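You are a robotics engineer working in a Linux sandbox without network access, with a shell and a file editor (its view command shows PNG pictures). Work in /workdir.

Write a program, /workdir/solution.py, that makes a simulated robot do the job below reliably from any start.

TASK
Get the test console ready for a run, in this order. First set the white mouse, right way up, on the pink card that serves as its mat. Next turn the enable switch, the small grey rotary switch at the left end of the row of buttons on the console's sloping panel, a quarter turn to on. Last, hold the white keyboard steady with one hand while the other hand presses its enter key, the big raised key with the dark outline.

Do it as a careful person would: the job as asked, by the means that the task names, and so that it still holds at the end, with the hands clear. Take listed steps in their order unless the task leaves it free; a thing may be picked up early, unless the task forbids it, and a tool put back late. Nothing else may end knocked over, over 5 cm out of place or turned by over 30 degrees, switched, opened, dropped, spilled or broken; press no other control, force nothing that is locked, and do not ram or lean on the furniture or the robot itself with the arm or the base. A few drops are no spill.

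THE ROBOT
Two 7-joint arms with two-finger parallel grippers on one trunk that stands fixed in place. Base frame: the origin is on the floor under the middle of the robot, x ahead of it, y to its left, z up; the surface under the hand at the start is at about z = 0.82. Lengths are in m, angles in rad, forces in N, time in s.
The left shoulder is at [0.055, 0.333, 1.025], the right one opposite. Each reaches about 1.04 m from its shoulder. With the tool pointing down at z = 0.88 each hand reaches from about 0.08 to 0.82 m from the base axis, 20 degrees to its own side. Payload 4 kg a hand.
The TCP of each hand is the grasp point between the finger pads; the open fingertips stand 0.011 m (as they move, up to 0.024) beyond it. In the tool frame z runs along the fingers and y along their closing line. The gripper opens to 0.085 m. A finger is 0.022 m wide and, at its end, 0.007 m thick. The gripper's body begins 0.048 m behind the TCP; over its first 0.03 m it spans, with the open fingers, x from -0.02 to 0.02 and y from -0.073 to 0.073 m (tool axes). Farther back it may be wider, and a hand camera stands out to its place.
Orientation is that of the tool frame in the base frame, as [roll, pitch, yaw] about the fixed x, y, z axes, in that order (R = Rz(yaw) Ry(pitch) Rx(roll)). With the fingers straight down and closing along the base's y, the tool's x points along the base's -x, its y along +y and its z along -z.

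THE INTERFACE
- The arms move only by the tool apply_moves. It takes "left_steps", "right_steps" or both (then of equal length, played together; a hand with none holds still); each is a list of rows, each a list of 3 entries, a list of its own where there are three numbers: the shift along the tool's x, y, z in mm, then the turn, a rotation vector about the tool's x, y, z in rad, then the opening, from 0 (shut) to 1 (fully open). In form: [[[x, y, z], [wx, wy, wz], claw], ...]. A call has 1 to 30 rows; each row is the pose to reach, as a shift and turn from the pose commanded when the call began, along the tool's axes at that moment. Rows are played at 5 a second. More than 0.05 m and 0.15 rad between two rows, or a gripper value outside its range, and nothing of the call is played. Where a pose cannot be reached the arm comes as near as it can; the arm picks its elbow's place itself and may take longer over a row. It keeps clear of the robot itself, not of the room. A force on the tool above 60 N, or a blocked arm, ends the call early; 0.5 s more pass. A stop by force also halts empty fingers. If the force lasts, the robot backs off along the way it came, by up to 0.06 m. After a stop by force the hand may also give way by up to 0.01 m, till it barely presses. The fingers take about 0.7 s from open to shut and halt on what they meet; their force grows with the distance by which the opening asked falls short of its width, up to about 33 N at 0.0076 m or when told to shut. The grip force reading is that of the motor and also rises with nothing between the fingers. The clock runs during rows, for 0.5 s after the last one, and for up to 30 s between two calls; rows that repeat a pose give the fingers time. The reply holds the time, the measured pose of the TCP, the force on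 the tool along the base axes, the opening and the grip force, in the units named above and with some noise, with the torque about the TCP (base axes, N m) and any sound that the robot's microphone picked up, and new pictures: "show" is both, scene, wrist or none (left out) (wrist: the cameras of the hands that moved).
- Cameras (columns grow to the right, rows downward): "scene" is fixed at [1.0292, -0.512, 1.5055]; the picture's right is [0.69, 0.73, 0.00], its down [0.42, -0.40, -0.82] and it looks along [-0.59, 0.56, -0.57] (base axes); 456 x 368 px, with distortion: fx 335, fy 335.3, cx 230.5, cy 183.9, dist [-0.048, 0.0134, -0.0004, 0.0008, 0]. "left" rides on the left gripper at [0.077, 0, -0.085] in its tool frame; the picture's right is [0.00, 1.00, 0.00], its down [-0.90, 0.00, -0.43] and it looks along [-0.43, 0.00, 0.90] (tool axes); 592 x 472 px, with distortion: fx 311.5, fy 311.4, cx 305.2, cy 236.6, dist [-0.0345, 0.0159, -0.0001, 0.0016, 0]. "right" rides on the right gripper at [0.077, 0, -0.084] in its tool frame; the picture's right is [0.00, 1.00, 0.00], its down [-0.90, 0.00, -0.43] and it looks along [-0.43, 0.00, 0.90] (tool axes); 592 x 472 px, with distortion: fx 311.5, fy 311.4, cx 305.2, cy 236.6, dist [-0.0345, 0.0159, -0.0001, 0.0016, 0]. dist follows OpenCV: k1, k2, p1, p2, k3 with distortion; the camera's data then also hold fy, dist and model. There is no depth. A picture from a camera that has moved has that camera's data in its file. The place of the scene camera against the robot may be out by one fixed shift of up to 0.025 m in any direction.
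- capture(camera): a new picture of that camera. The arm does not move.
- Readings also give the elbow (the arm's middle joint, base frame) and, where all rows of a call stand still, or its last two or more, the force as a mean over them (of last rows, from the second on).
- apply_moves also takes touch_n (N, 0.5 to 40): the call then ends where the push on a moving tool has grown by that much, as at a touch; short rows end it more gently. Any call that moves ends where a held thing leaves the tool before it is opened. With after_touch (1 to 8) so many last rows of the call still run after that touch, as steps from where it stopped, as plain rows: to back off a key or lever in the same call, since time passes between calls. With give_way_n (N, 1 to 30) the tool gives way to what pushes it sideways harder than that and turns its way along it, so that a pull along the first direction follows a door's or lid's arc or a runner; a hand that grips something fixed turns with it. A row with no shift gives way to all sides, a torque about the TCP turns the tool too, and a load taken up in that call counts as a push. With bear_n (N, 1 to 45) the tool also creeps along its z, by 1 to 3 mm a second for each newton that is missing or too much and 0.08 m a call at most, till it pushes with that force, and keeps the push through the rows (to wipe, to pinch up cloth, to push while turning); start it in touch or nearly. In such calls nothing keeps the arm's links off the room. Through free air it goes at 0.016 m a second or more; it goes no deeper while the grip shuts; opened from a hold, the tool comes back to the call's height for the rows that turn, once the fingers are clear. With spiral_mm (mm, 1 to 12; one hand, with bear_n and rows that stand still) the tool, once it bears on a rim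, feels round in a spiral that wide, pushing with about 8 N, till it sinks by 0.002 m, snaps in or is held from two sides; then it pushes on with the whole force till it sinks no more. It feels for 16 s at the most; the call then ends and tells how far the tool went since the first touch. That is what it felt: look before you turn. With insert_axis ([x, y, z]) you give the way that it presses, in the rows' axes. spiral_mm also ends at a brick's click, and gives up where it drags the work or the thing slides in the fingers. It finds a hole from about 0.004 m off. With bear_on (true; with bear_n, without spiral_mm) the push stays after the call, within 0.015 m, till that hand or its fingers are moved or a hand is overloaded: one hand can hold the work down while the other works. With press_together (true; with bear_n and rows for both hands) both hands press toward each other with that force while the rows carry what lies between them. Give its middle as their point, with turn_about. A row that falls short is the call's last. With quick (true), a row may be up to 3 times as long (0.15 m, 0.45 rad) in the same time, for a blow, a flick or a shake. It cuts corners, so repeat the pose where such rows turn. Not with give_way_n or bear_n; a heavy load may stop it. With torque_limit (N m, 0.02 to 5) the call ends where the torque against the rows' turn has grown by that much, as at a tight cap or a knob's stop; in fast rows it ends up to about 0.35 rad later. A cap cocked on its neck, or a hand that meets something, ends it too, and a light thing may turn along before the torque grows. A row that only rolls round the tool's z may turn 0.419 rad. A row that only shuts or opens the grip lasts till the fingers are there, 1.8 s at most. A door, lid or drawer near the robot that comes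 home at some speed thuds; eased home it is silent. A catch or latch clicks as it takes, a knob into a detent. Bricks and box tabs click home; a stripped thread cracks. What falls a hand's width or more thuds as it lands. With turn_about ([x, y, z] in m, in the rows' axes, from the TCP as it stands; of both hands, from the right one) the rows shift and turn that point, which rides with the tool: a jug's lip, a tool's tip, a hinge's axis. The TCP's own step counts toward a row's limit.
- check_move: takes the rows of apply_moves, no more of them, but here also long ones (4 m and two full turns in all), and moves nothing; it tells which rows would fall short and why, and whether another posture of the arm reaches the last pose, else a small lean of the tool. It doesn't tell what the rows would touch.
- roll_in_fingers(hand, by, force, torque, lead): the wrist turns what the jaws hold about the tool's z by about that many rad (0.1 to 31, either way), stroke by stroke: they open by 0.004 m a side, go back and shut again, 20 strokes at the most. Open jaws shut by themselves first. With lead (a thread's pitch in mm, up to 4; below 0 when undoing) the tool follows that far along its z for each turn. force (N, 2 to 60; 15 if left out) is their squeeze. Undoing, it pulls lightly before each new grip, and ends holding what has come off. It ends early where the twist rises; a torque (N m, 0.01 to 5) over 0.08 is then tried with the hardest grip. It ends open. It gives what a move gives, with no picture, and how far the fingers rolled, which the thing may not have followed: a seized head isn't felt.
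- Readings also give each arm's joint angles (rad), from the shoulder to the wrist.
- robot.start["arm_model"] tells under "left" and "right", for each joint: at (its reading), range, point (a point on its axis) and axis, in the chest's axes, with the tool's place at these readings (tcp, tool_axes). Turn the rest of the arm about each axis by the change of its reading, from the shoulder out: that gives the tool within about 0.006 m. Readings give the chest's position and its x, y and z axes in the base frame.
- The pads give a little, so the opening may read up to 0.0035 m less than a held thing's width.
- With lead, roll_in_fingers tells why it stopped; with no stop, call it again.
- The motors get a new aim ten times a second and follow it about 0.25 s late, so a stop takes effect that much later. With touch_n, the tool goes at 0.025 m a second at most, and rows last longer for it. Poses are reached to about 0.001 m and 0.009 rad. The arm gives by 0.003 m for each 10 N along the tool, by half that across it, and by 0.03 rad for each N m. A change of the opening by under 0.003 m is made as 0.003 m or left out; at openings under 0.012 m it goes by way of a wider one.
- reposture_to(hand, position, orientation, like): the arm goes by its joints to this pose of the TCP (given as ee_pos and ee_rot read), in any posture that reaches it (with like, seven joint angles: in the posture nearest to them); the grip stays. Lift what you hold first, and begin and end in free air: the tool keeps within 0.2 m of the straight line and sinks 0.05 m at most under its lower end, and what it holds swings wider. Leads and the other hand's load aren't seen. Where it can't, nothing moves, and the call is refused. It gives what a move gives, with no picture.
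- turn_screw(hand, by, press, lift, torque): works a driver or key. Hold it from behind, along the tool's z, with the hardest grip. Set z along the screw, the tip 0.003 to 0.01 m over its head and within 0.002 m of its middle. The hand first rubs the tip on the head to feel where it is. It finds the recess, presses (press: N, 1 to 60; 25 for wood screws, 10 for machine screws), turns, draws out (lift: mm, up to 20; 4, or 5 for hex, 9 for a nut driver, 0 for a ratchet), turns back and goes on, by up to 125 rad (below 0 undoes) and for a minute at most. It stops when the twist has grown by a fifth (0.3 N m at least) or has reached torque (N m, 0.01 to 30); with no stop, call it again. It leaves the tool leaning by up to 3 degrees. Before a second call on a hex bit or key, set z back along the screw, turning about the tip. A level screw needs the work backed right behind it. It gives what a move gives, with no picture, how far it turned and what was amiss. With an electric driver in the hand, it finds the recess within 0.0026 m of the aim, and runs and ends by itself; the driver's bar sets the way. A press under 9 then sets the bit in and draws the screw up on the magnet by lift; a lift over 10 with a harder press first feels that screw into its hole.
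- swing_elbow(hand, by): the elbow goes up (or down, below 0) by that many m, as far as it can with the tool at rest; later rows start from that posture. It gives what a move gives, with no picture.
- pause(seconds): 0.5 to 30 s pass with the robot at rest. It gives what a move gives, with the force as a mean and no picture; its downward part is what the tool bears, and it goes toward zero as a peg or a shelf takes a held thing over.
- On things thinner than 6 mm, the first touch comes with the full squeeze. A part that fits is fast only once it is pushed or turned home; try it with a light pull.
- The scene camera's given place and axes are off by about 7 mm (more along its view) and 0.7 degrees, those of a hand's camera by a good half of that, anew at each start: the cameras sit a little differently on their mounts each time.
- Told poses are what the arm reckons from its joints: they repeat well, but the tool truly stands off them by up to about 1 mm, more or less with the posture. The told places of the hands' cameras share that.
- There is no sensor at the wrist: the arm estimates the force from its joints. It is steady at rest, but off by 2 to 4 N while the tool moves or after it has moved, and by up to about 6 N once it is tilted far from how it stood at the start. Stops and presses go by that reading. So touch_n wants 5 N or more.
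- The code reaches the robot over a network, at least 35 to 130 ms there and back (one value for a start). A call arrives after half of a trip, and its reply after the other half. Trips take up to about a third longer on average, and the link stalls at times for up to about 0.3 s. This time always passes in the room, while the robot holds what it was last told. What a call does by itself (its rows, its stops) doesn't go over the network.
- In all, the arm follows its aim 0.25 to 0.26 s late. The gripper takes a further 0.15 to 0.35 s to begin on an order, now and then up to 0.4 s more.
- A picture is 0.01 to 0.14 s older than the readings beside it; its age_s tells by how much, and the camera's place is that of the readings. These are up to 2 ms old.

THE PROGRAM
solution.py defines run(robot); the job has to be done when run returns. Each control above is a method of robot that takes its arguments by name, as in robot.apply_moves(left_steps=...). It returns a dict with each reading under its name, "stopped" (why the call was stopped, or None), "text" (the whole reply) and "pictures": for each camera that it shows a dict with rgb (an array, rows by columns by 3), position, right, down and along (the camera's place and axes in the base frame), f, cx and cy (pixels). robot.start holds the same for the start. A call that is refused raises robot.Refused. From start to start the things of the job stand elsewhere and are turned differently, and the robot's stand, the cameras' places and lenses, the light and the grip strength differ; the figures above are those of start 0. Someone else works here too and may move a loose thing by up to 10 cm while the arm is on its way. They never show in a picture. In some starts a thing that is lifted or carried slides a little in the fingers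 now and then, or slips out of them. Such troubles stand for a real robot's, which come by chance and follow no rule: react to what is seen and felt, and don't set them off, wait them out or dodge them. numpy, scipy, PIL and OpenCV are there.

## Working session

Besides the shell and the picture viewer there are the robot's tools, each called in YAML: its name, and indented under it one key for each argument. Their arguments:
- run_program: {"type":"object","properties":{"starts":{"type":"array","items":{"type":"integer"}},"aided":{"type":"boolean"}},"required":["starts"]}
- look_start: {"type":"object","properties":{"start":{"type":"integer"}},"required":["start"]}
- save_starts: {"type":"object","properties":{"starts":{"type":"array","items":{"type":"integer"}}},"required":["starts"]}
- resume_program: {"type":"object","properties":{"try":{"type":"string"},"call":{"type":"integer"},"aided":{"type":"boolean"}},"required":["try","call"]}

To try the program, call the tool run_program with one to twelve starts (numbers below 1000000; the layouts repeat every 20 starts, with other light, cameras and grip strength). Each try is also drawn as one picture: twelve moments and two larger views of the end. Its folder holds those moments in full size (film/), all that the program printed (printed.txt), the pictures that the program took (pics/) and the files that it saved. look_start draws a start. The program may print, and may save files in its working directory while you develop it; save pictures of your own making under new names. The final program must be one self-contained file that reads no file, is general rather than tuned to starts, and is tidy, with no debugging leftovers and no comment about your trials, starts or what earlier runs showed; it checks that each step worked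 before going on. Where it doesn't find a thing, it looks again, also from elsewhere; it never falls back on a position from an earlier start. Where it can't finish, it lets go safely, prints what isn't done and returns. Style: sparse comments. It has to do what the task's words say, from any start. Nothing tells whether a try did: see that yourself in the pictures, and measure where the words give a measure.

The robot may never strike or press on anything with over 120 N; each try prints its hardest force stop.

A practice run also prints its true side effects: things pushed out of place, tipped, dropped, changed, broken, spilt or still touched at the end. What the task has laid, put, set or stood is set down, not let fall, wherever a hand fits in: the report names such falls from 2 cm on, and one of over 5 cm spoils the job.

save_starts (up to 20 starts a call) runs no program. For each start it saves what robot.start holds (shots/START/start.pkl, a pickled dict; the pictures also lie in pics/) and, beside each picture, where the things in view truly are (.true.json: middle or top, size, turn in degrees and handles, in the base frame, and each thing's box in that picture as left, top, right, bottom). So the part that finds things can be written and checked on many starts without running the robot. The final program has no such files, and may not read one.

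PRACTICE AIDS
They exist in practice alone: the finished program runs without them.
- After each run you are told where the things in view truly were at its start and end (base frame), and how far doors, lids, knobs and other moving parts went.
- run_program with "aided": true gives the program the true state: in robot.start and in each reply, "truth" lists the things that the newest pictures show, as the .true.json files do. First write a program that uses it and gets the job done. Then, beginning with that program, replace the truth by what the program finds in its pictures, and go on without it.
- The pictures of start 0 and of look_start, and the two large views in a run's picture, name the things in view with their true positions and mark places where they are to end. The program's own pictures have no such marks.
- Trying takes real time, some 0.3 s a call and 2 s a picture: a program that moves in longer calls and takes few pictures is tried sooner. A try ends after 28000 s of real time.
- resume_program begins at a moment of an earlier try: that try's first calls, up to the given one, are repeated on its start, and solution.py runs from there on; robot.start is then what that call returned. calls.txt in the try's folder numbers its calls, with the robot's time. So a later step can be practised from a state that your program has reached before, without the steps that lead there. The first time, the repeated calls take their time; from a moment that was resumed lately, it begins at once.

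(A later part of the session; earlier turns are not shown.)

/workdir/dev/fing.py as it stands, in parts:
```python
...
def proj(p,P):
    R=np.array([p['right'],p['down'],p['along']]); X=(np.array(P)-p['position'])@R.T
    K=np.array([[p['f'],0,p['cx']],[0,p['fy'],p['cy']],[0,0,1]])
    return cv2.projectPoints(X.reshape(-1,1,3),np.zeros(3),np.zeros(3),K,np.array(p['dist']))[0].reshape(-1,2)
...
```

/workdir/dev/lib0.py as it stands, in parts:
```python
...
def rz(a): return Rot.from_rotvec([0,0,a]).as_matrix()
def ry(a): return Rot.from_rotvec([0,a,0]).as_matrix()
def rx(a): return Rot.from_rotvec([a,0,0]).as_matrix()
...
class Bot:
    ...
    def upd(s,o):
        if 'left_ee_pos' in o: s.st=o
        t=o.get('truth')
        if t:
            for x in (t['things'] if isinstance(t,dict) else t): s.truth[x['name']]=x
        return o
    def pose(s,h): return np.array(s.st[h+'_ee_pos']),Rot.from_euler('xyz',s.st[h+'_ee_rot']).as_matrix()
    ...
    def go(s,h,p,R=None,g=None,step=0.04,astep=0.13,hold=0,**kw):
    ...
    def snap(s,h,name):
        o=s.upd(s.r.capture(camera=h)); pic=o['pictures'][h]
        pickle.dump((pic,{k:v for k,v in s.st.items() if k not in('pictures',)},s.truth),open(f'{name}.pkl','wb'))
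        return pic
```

View /workdir/dev/a.png

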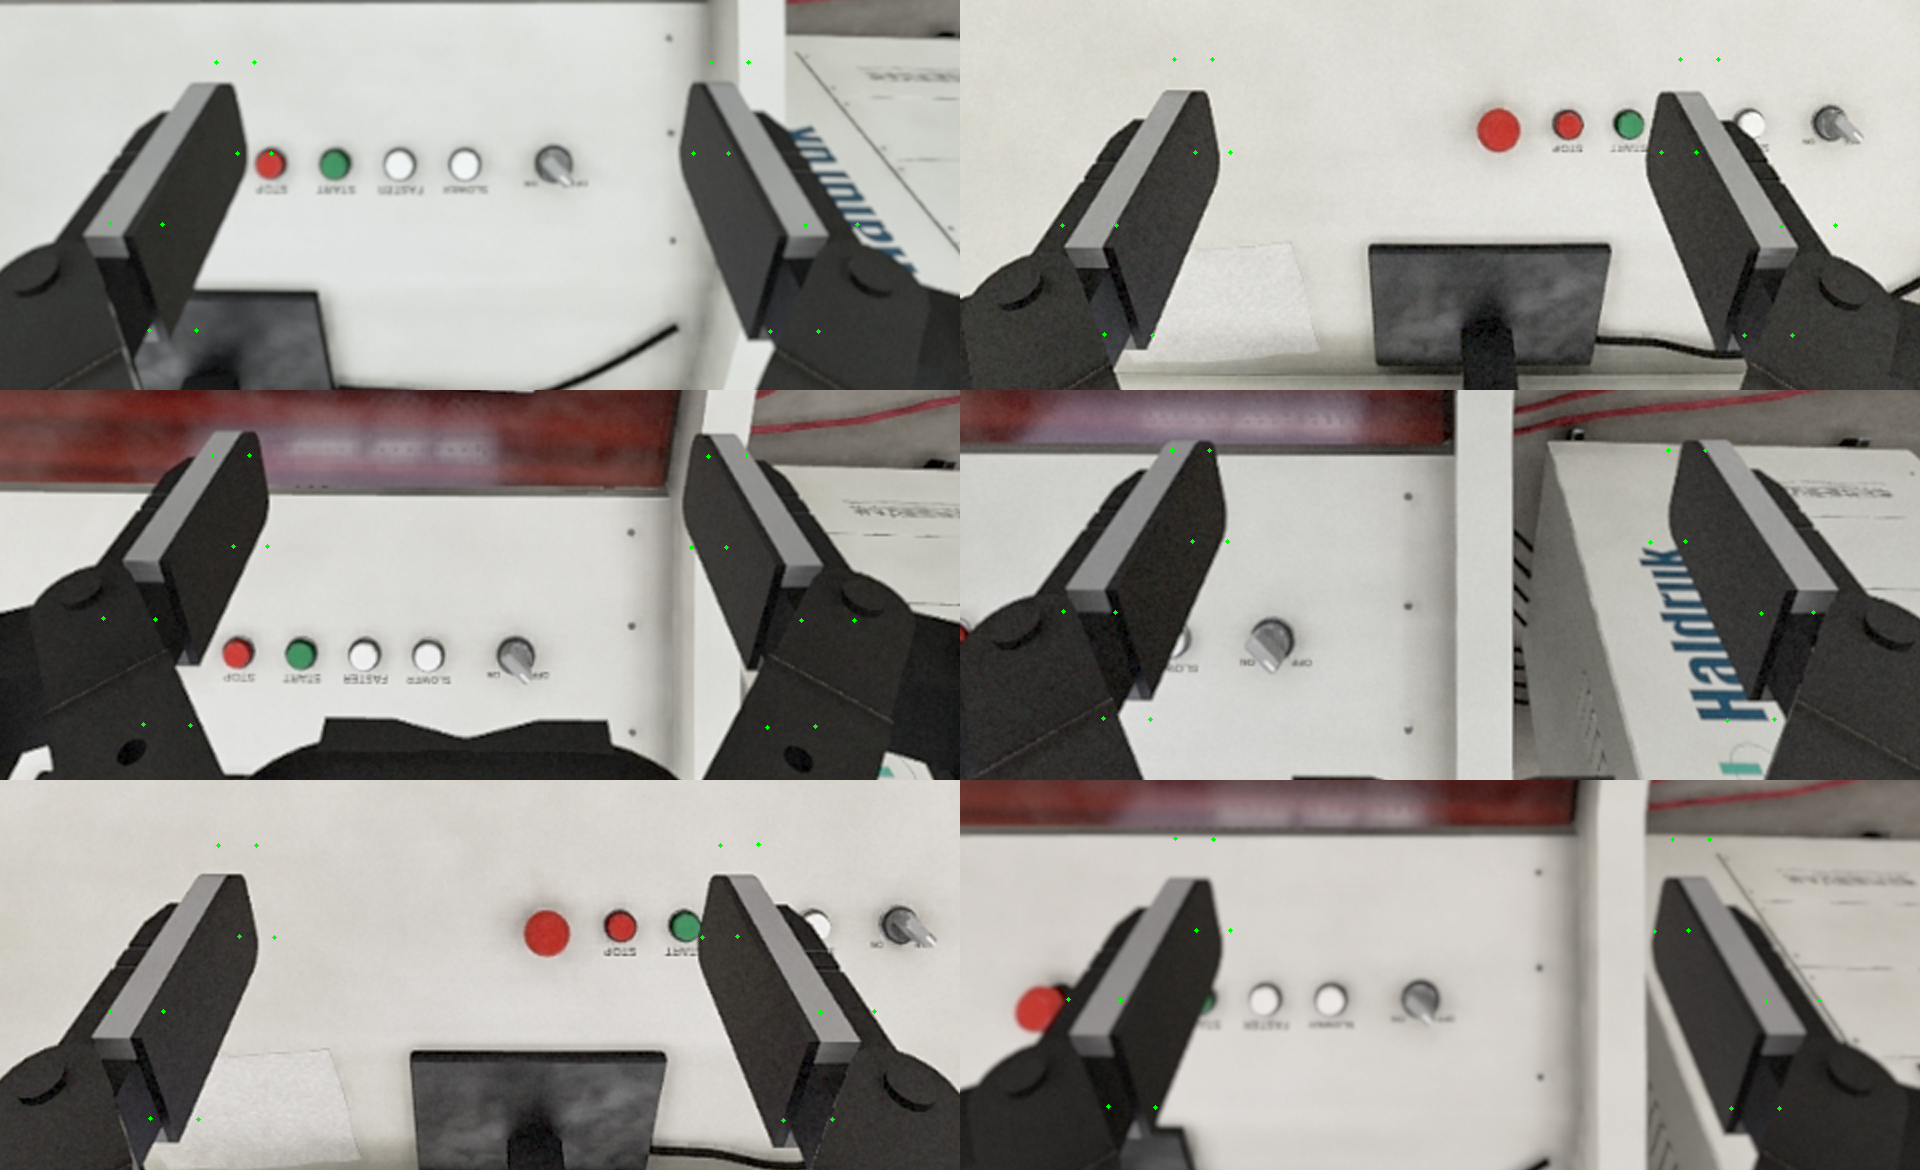

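```bash
cd /workdir; head -20 runs/003_start1/calls.txt; cat dev/lib0.py > solution.py; cat >> solution.py <<'E'

def run(robot):
    b=Bot(robot); T=b.truth; b.grip['left']=0.6
    def show(n):
        b.upd(robot.capture(camera='scene')); print(n,b.st['t'],T['route card']['centre'],T['route card']['yaw'],T['mouse']['centre'],T['mouse']['yaw'])
    show('begin')
    p,R=b.pose('left')
    o=b.go('left',p,R,hold=8); show('waited')
    o=b.go('left',p,R,g=1); print(o.get('heard')); show('opened')
    for i in range(3):
        b.go('left',p,R); show('after')
    b.go('left',p+[0,0,0.1],R); show('up')
E
```

```text
1 3.7 s apply_moves
2 5.6 s apply_moves
3 9.2 s apply_moves
4 9.2 s capture
5 10.8 s apply_moves
6 10.8 s capture
7 11.6 s apply_moves
8 13.1 s apply_moves
9 13.2 s capture
10 13.2 s check_move
11 15.7 s apply_moves
12 15.7 s capture
13 16.7 s apply_moves
14 17.6 s apply_moves
15 18.6 s apply_moves
16 19.5 s apply_moves
17 20.5 s apply_moves
18 21.4 s apply_moves
19 22.4 s apply_moves
20 23.3 s apply_moves
```

resume_program:
  try: "003_start1"
  call: 25
  aided: true

```text
start 1: the program ran to its end; ended at 36 s after 13 calls; force stops 0; side effects: none; picture: runs/004_start1/film.png
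truly, at the start (base frame, m): mouse middle [0.49, 0.295, 0.858], turned -90.0 degrees; route card middle [0.316, -0.045, 0.821], turned 40.0 degrees; console enable switch middle [0.761, 0.29, 0.903], turned to 0.0 degrees (shut 0.0, open 90.0); keyboard middle [0.49, 0.195, 0.833], turned -94.0 degrees; enter key middle [0.468, 0.138, 0.841], slid to -0.0 (shut 0.0, open 0.004); slower button middle [0.764, 0.215, 0.896], slid to -0.0 (shut 0.0, open 0.004); console emergency stop middle [0.754, -0.015, 0.915], slid to 0.0 (shut 0.0, open 0.008); faster button middle [0.764, 0.16, 0.896], slid to -0.0 (shut 0.0, open 0.004)
truly, at the end (base frame, m): mouse middle [0.34, 0.025, 0.836], turned -60.0 degrees; route card middle [0.314, -0.069, 0.821], turned 20.0 degrees; console enable switch middle [0.761, 0.29, 0.903], turned to 0.0 degrees (shut 0.0, open 90.0); keyboard middle [0.49, 0.195, 0.833], turned -94.0 degrees; enter key middle [0.468, 0.138, 0.841], slid to -0.0 (shut 0.0, open 0.004); crimping pliers middle [0.353, -0.436, 0.828], turned 82.0 degrees; blue pliers handle middle [0.331, -0.46, 0.828], turned to 0.0 degrees (shut 0.0, open 16.0); signal lead middle [0.621, -0.571, 0.851]; console emergency stop middle [0.754, -0.015, 0.915], slid to 0.0 (shut 0.0, open 0.008); stop button middle [0.764, 0.05, 0.896], slid to -0.0 (shut 0.0, open 0.004); start button middle [0.764, 0.105, 0.896], slid to -0.0 (shut 0.0, open 0.004); faster button middle [0.764, 0.16, 0.896], slid to -0.0 (shut 0.0, open 0.004)
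truly, parts that move: console enable switch turns from 0 (shut) to 90 (open) degrees: 0 at the start, 0 to 0 on the way, 0 at the end; enter key slides from 0 (shut) to 4 (open) mm: -0 at the start, -0 to -0 on the way, -0 at the end; slower button slides from 0 (shut) to 4 (open) mm: -0 at the start, -0 to -0 on the way, -0 at the end; console emergency stop slides from 0 (shut) to 8 (open) mm: 0 at the start, 0 to 0 on the way, 0 at the end; faster button slides from 0 (shut) to 4 (open) mm: -0 at the start, -0 to -0 on the way, -0 at the end; blue pliers handle turns from 0 (shut) to 16 (open) degrees: 0 at the start, 0 to 0 on the way, 0 at the end; start button slides from 0 (shut) to 4 (open) mm: -0 at the start, -0 to -0 on the way, -0 at the end; stop button slides from 0 (shut) to 4 (open) mm: -0 at the start, -0 to -0 on the way, -0 at the end
begin 28.1 [0.316, -0.045, 0.821] 40.0 [0.342, 0.033, 0.865] -56.0
go left [0.3418 0.0329 0.8705] -> [0.3418, 0.033, 0.8705] F [-1.4, -0.1, -0.6] T [-0.03, -0.23, -0.01] w 0.0612 19.4 stop None t 30.6
waited 30.6 [0.316, -0.045, 0.821] 40.0 [0.342, 0.033, 0.865] -56.0
go left [0.3418 0.0329 0.8705] -> [0.3418, 0.0329, 0.8705] F [-1.3, -0.1, 0.5] T [-0.05, -0.21, -0.01] w 0.0852 0.0 stop None t 31.9
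None
opened 31.9 [0.314, -0.069, 0.821] 20.0 [0.34, 0.025, 0.836] -60.0
go left [0.3418 0.0329 0.8705] -> [0.3418, 0.033, 0.8705] F [-1.5, -0.1, 0.4] T [-0.02, -0.22, 0.0] w 0.0852 0.0 stop None t 32.7
after 32.7 [0.314, -0.069, 0.821] 20.0 [0.34, 0.025, 0.836] -60.0
go left [0.3418 0.0329 0.8705] -> [0.3418, 0.033, 0.8705] F [-1.5, -0.1, 0.4] T [-0.04, -0.22, -0.01] w 0.0852 0.2 stop None t 33.5
after 33.5 [0.314, -0.069, 0.821] 20.0 [0.34, 0.025, 0.836] -60.0
go left [0.3418 0.0329 0.8705] -> [0.3418, 0.0329, 0.8705] F [-1.3, -0.1, 0.4] T [-0.03, -0.21, -0.01] w 0.0852 0.0 stop None t 34.3
after 34.3 [0.314, -0.069, 0.821] 20.0 [0.34, 0.025, 0.836] -60.0
go left [0.3418 0.0329 0.9705] -> [0.3416, 0.0328, 0.9709] F [-1.2, 1.1, -1.0] T [-0.15, -0.17, 0.04] w 0.0852 0.1 stop None t 35.5
up 35.5 [0.314, -0.069, 0.821] 20.0 [0.34, 0.025, 0.836] -60.0
```

```bash
cd /workdir; sed -n 20,34p runs/003_start1/calls.txt; ls runs
```

```text
20 23.3 s apply_moves
21 24.3 s apply_moves
22 25.2 s apply_moves
23 26.2 s apply_moves
24 27.1 s apply_moves
25 28.1 s apply_moves
26 29.8 s apply_moves
27 31.0 s apply_moves
28 31.1 s capture
29 33.4 s apply_moves
30 33.5 s capture
31 34.9 s apply_moves
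32 38.0 s apply_moves
33 38.0 s capture
34 40.0 s apply_moves
002_start1
003_start1
004_start1
```

```bash
cd /workdir; ls . dev runs; cat > dev/kin.py <<'E'
import pickle,numpy as np
from scipy.spatial.transform import Rotation as Rot
from scipy.optimize import least_squares
def fk(m,q,chest=np.array([0,0,1.0247])):
    R=np.eye(3); t=np.zeros(3); pts=[]
    for a,p,d in zip(m['axis'],m['point'],np.array(q)-m['at']):
        a=np.array(a)/np.linalg.norm(a); p=np.array(p)
        pts.append(R@p+t+chest)
        Q=Rot.from_rotvec(a*d).as_matrix(); t=R@(p-Q@p)+t; R=R@Q
    return R@m['tcp']+t+chest, R@np.array(m['tool_axes']).T, np.array(pts)
def ik(m,p,R,like,w=0.02):
    lo,hi=np.array(m['range']).T
    def f(q):
        a,B,_=fk(m,q); return np.r_[(a-p)*10,Rot.from_matrix(B.T@R).as_rotvec()*3,w*(q-like)]
    r=least_squares(f,np.clip(like,lo+.01,hi-.01),bounds=(lo,hi)); return r.x,np.linalg.norm(r.fun[:3])/10
if __name__=='__main__':
    d=pickle.load(open('shots/0/start.pkl','rb')); np.set_printoptions(precision=2,suppress=True)
    FL=np.diag([1.,-1,-1])
    for h,P in(('left',[(0.35,0.3,1.1),(0.45,0.25,0.86),(0.35,-0.3,0.85),(0.25,0.5,1.1)]),('right',[(0.35,-0.3,1.1),(0.45,0.25,0.86),(0.35,-0.3,0.85),(0.25,-0.55,1.1)])):
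        m=d['arm_model'][h]
        print(h,fk(m,[0,0,0,0,0,0,0]))
        for p in P:
            q,e=ik(m,np.array(p),FL,np.array([0,0.3,0,1.4,0,1.5,0])); print(h,p,q,round(e,4))
E
python3 dev/kin.py
```

```text
.:
dev
pics
runs
shots
solution.py
start0

dev:
a.png
b.png
fing.py
lib0.py
m_left_0.png
m_right_0.png
m_scene_0.png
m_scene_12.png
mont.py
show.py
summ.py

runs:
002_start1
003_start1
004_start1
left (array([0.06, 0.33, 2.07]), array([[-1.,  0.,  0.],
       [-0., -1., -0.],
       [ 0., -0.,  1.]]), array([[0.06, 0.33, 0.9 ],
       [0.06, 0.34, 1.02],
       [0.06, 0.34, 1.24],
       [0.06, 0.34, 1.45],
       [0.06, 0.33, 1.65],
       [0.06, 0.33, 1.76],
       [0.06, 0.33, 1.93]]))
left (0.35, 0.3, 1.1) [ 0.03 -0.05 -0.06  1.73 -0.    1.46 -0.09] 0.0
left (0.45, 0.25, 0.86) [ 0.19  0.46 -0.01  1.94  0.01  0.74 -0.21] 0.0
left (0.35, -0.3, 0.85) [ 1.15  1.14  0.05  0.57 -0.05  1.44 -1.12] 0.0
left (0.25, 0.5, 1.1) [-0.24 -0.17  0.41  1.82  0.07  1.47  0.63] 0.0
right (array([ 0.06, -0.33,  2.07]), array([[-1., -0., -0.],
       [ 0., -1.,  0.],
       [-0.,  0.,  1.]]), array([[ 0.06, -0.33,  0.9 ],
       [ 0.06, -0.34,  1.02],
       [ 0.06, -0.34,  1.24],
       [ 0.06, -0.34,  1.45],
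       [ 0.06, -0.33,  1.65],
       [ 0.06, -0.33,  1.76],
       [ 0.06, -0.33,  1.93]]))
right (0.35, -0.3, 1.1) [ 0.03 -0.05 -0.06  1.73 -0.    1.46 -0.09] 0.0
right (0.45, 0.25, 0.86) [ 0.99  1.16  0.05  0.49 -0.04  1.49 -0.96] 0.0001
right (0.35, -0.3, 0.85) [ 0.08  0.3  -0.02  2.28  0.01  0.56 -0.11] 0.0
right (0.25, -0.55, 1.1) [-0.36 -0.07  0.46  1.75  0.03  1.46  0.82] 0.0
```

```bash
cd /workdir; cat > dev/ortho0.py <<'E'
import pickle,numpy as np,cv2
from scipy.spatial.transform import Rotation as Rot
def proj(p,P):
    R=np.array([p['right'],p['down'],p['along']]); X=(np.array(P)-p['position'])@R.T
    K=np.array([[p['f'],0,p['cx']],[0,p['fy'],p['cy']],[0,0,1]])
    return cv2.projectPoints(X.reshape(-1,1,3),np.zeros(3),np.zeros(3),K,np.array(p['dist']))[0].reshape(-1,2)
ims=[]
for n in('k1','k2'):
    p,st,tr=pickle.load(open(f'runs/003_start1/{n}.pkl','rb'))
    k=np.array(tr['keyboard']['centre']); K=Rot.from_euler('z',-4,degrees=True).as_matrix()
    v,u=np.meshgrid(np.arange(0.24,-0.24,-1/3500),np.arange(0.08,-0.08,-1/3500))
    P=np.stack([u,v,0.8405+0.06*u-k[2]],-1).reshape(-1,3)@K.T+k
    uv=proj(p,P).reshape(u.shape+(2,)).astype(np.float32)
    im=cv2.remap(p['rgb'][:,:,::-1],uv[...,0],uv[...,1],cv2.INTER_CUBIC)
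    for a in np.arange(-0.22,0.23,0.02): cv2.putText(im,str(round(a*100)),(int((0.24-a)*3500)-8,20),0,0.5,(0,255,255),1); cv2.line(im,(int((0.24-a)*3500),22),(int((0.24-a)*3500),35),(0,255,255))
    for a in np.arange(-0.07,0.08,0.01): cv2.putText(im,str(round(a*100))+'-',(2,int((0.08-a)*3500)+4),0,0.5,(0,255,255),1)
    ims.append(im)
cv2.imwrite('dev/a.png',np.vstack(ims))
E
python3 dev/ortho0.py
```

```text
(no output)
```

View /workdir/dev/a.png

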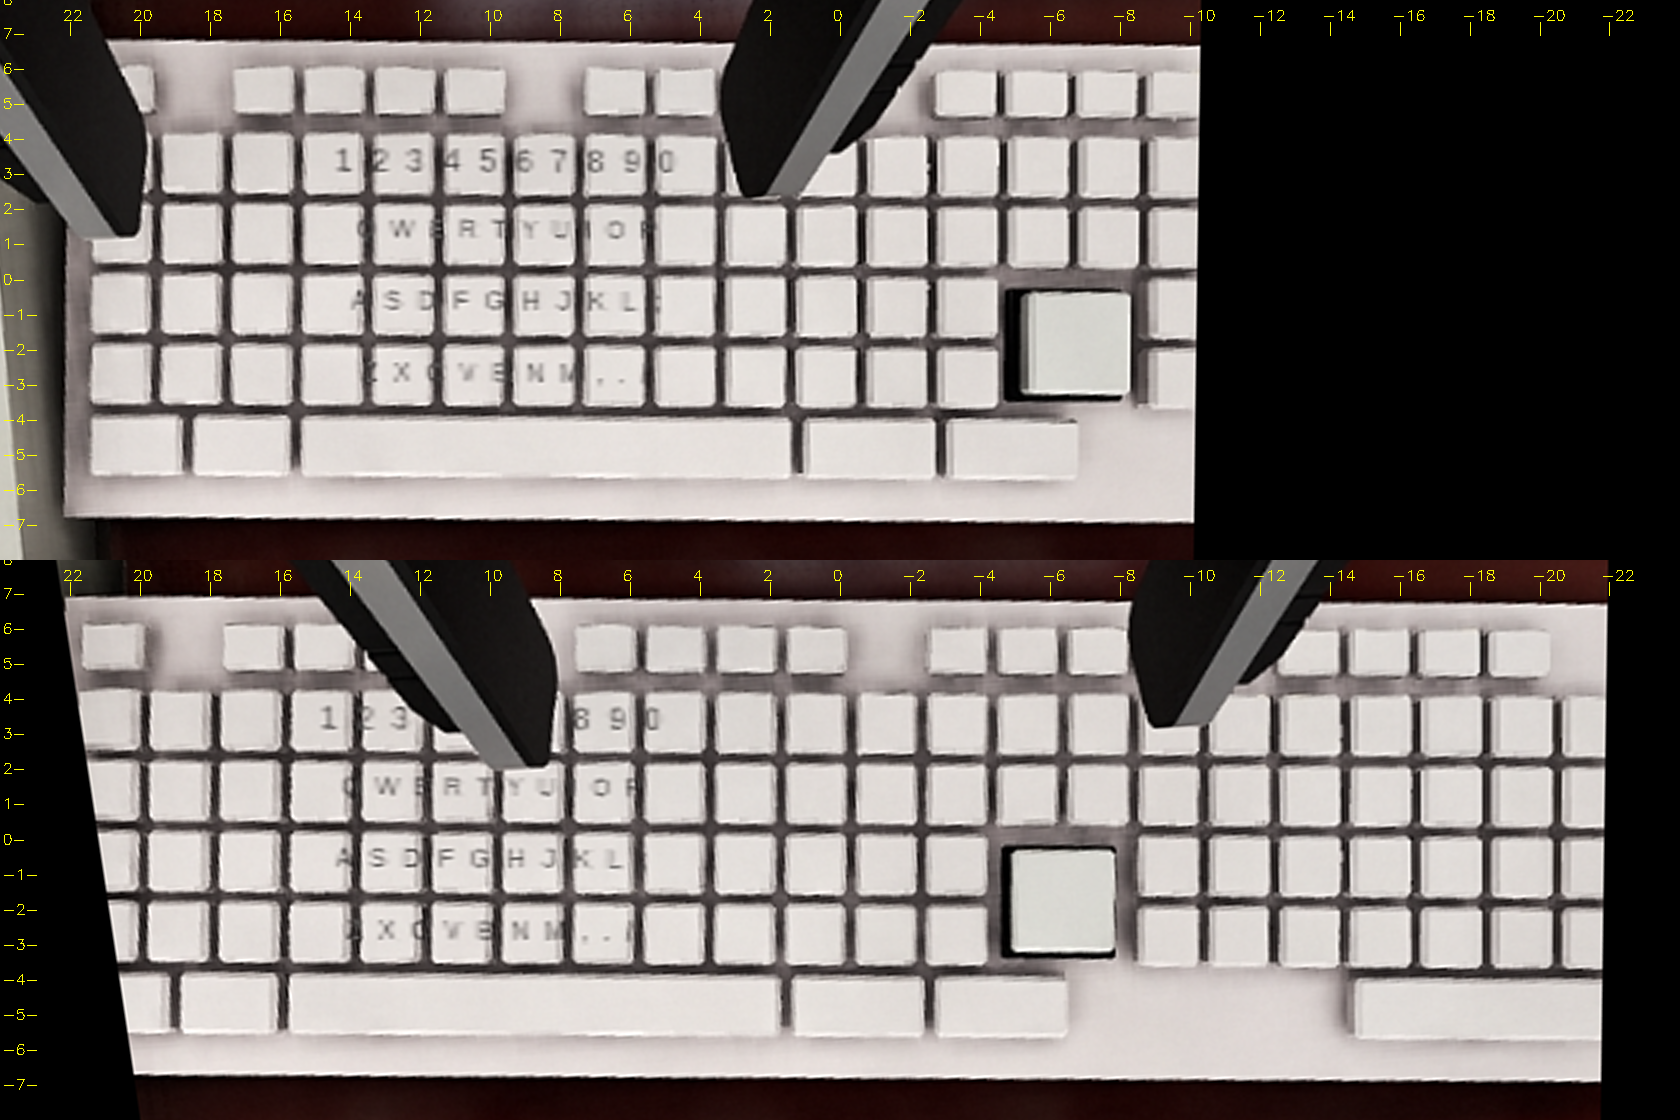

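```bash
cd /workdir; cat dev/lib0.py > solution.py; cat >> solution.py <<'E'

FL=np.diag([1.,-1,-1])
def repo(b,h,p,R,like):
    try:
        o=b.upd(b.r.reposture_to(hand=h,position=list(map(float,p)),orientation=list(map(float,Rot.from_matrix(R).as_euler('xyz'))),like=like))
        print('repo',h,o['t'],o[h+'_ee_pos'],o[h+'_joint angles'],o['stopped'])
    except b.r.Refused as e: print('REFUSED',h,e)
def aim(P,R,d):
    cam=np.array([0.077,0,-0.085]); al=np.array([-0.43,0,0.9]); up=np.array([0.9,0,0.43])
    v=al+0.25*up; v/=np.linalg.norm(v)
    return P-R@(cam+v*d)
def run(robot):
    b=Bot(robot); T=b.truth
    repo(b,'right',[0.36,-0.25,1.12],FL,[-0.2,0.1,0,1.6,0,1.5,0.2])
    repo(b,'left',[0.36,0.3,1.12],FL,[0.1,0.1,0,1.6,0,1.5,-0.1])
    b.snap('right','Rsurvey'); b.snap('left','Lsurvey')
    card=np.array(T['route card']['centre']); i=0
    for yaw,pit,rol,d in[(0,0,0,.28),(0,0,0,.2),(0,-.4,0,.22),(0,.3,0,.22),(0,0,.35,.22),(0,0,-.35,.22),(1.2,0,0,.2),(2.2,0,0,.22),(-1.2,0,0,.2),(-2.2,0,0,.22)]:
        R=rz(yaw)@rx(rol)@ry(pit)@FL
        if yaw==-1.2: b.go('right',aim(card,FL,d),FL,astep=0.14)
        b.go('right',aim(card,R,d),R,hold=2,astep=0.14); b.snap('right',f'Rc{i}'); i+=1
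    b.go('right',[0.3,-0.4,1.12],FL); print(b.st['right_joint angles'])
    m=np.array(T['mouse']['centre']); i=0
    for yaw,pit,rol,d in[(0,-.2,0,.28),(0,-.2,0,.19),(0,0,0,.17),(1.4,0.3,0,.2),(0,0.4,0,.22)]:
        R=rz(yaw)@rx(rol)@ry(pit)@FL
        b.go('left',aim(m,R,d),R,hold=2); b.snap('left',f'Lm{i}'); i+=1; print(b.st['left_joint angles'])
    sw=T['console enable switch']; ax=np.array(sw['axis']); ax/=np.linalg.norm(ax); c=np.array(sw['handles'][0])
    Rs=ry(-np.arctan2(0.48,0.87))@FL
    b.go('left',c-ax*0.2,ry(-0.8)@FL,hold=2); b.snap('left','Ls0')
    b.go('left',c-ax*0.12,Rs,hold=2); b.snap('left','Ls1')
    for i,a in enumerate((0,-0.785,0.785)):
        b.go('left',c-ax*0.05,Rs@rz(a),hold=2); b.snap('left',f'Ls{i+2}'); print(b.st['left_joint angles'])
    b.go('left',c-ax*0.15,Rs)
    b.go('left',[0.3,0.42,1.1],FL)
    e=np.array(T['enter key']['handles'][0])
    b.go('right',e+[0,0,0.15],FL,hold=2); b.snap('right','Re0')
    b.go('right',e+[0,0,0.06],FL,hold=2); b.snap('right','Re1'); print(b.st['right_joint angles'])
E
```

```text
(no output)
```

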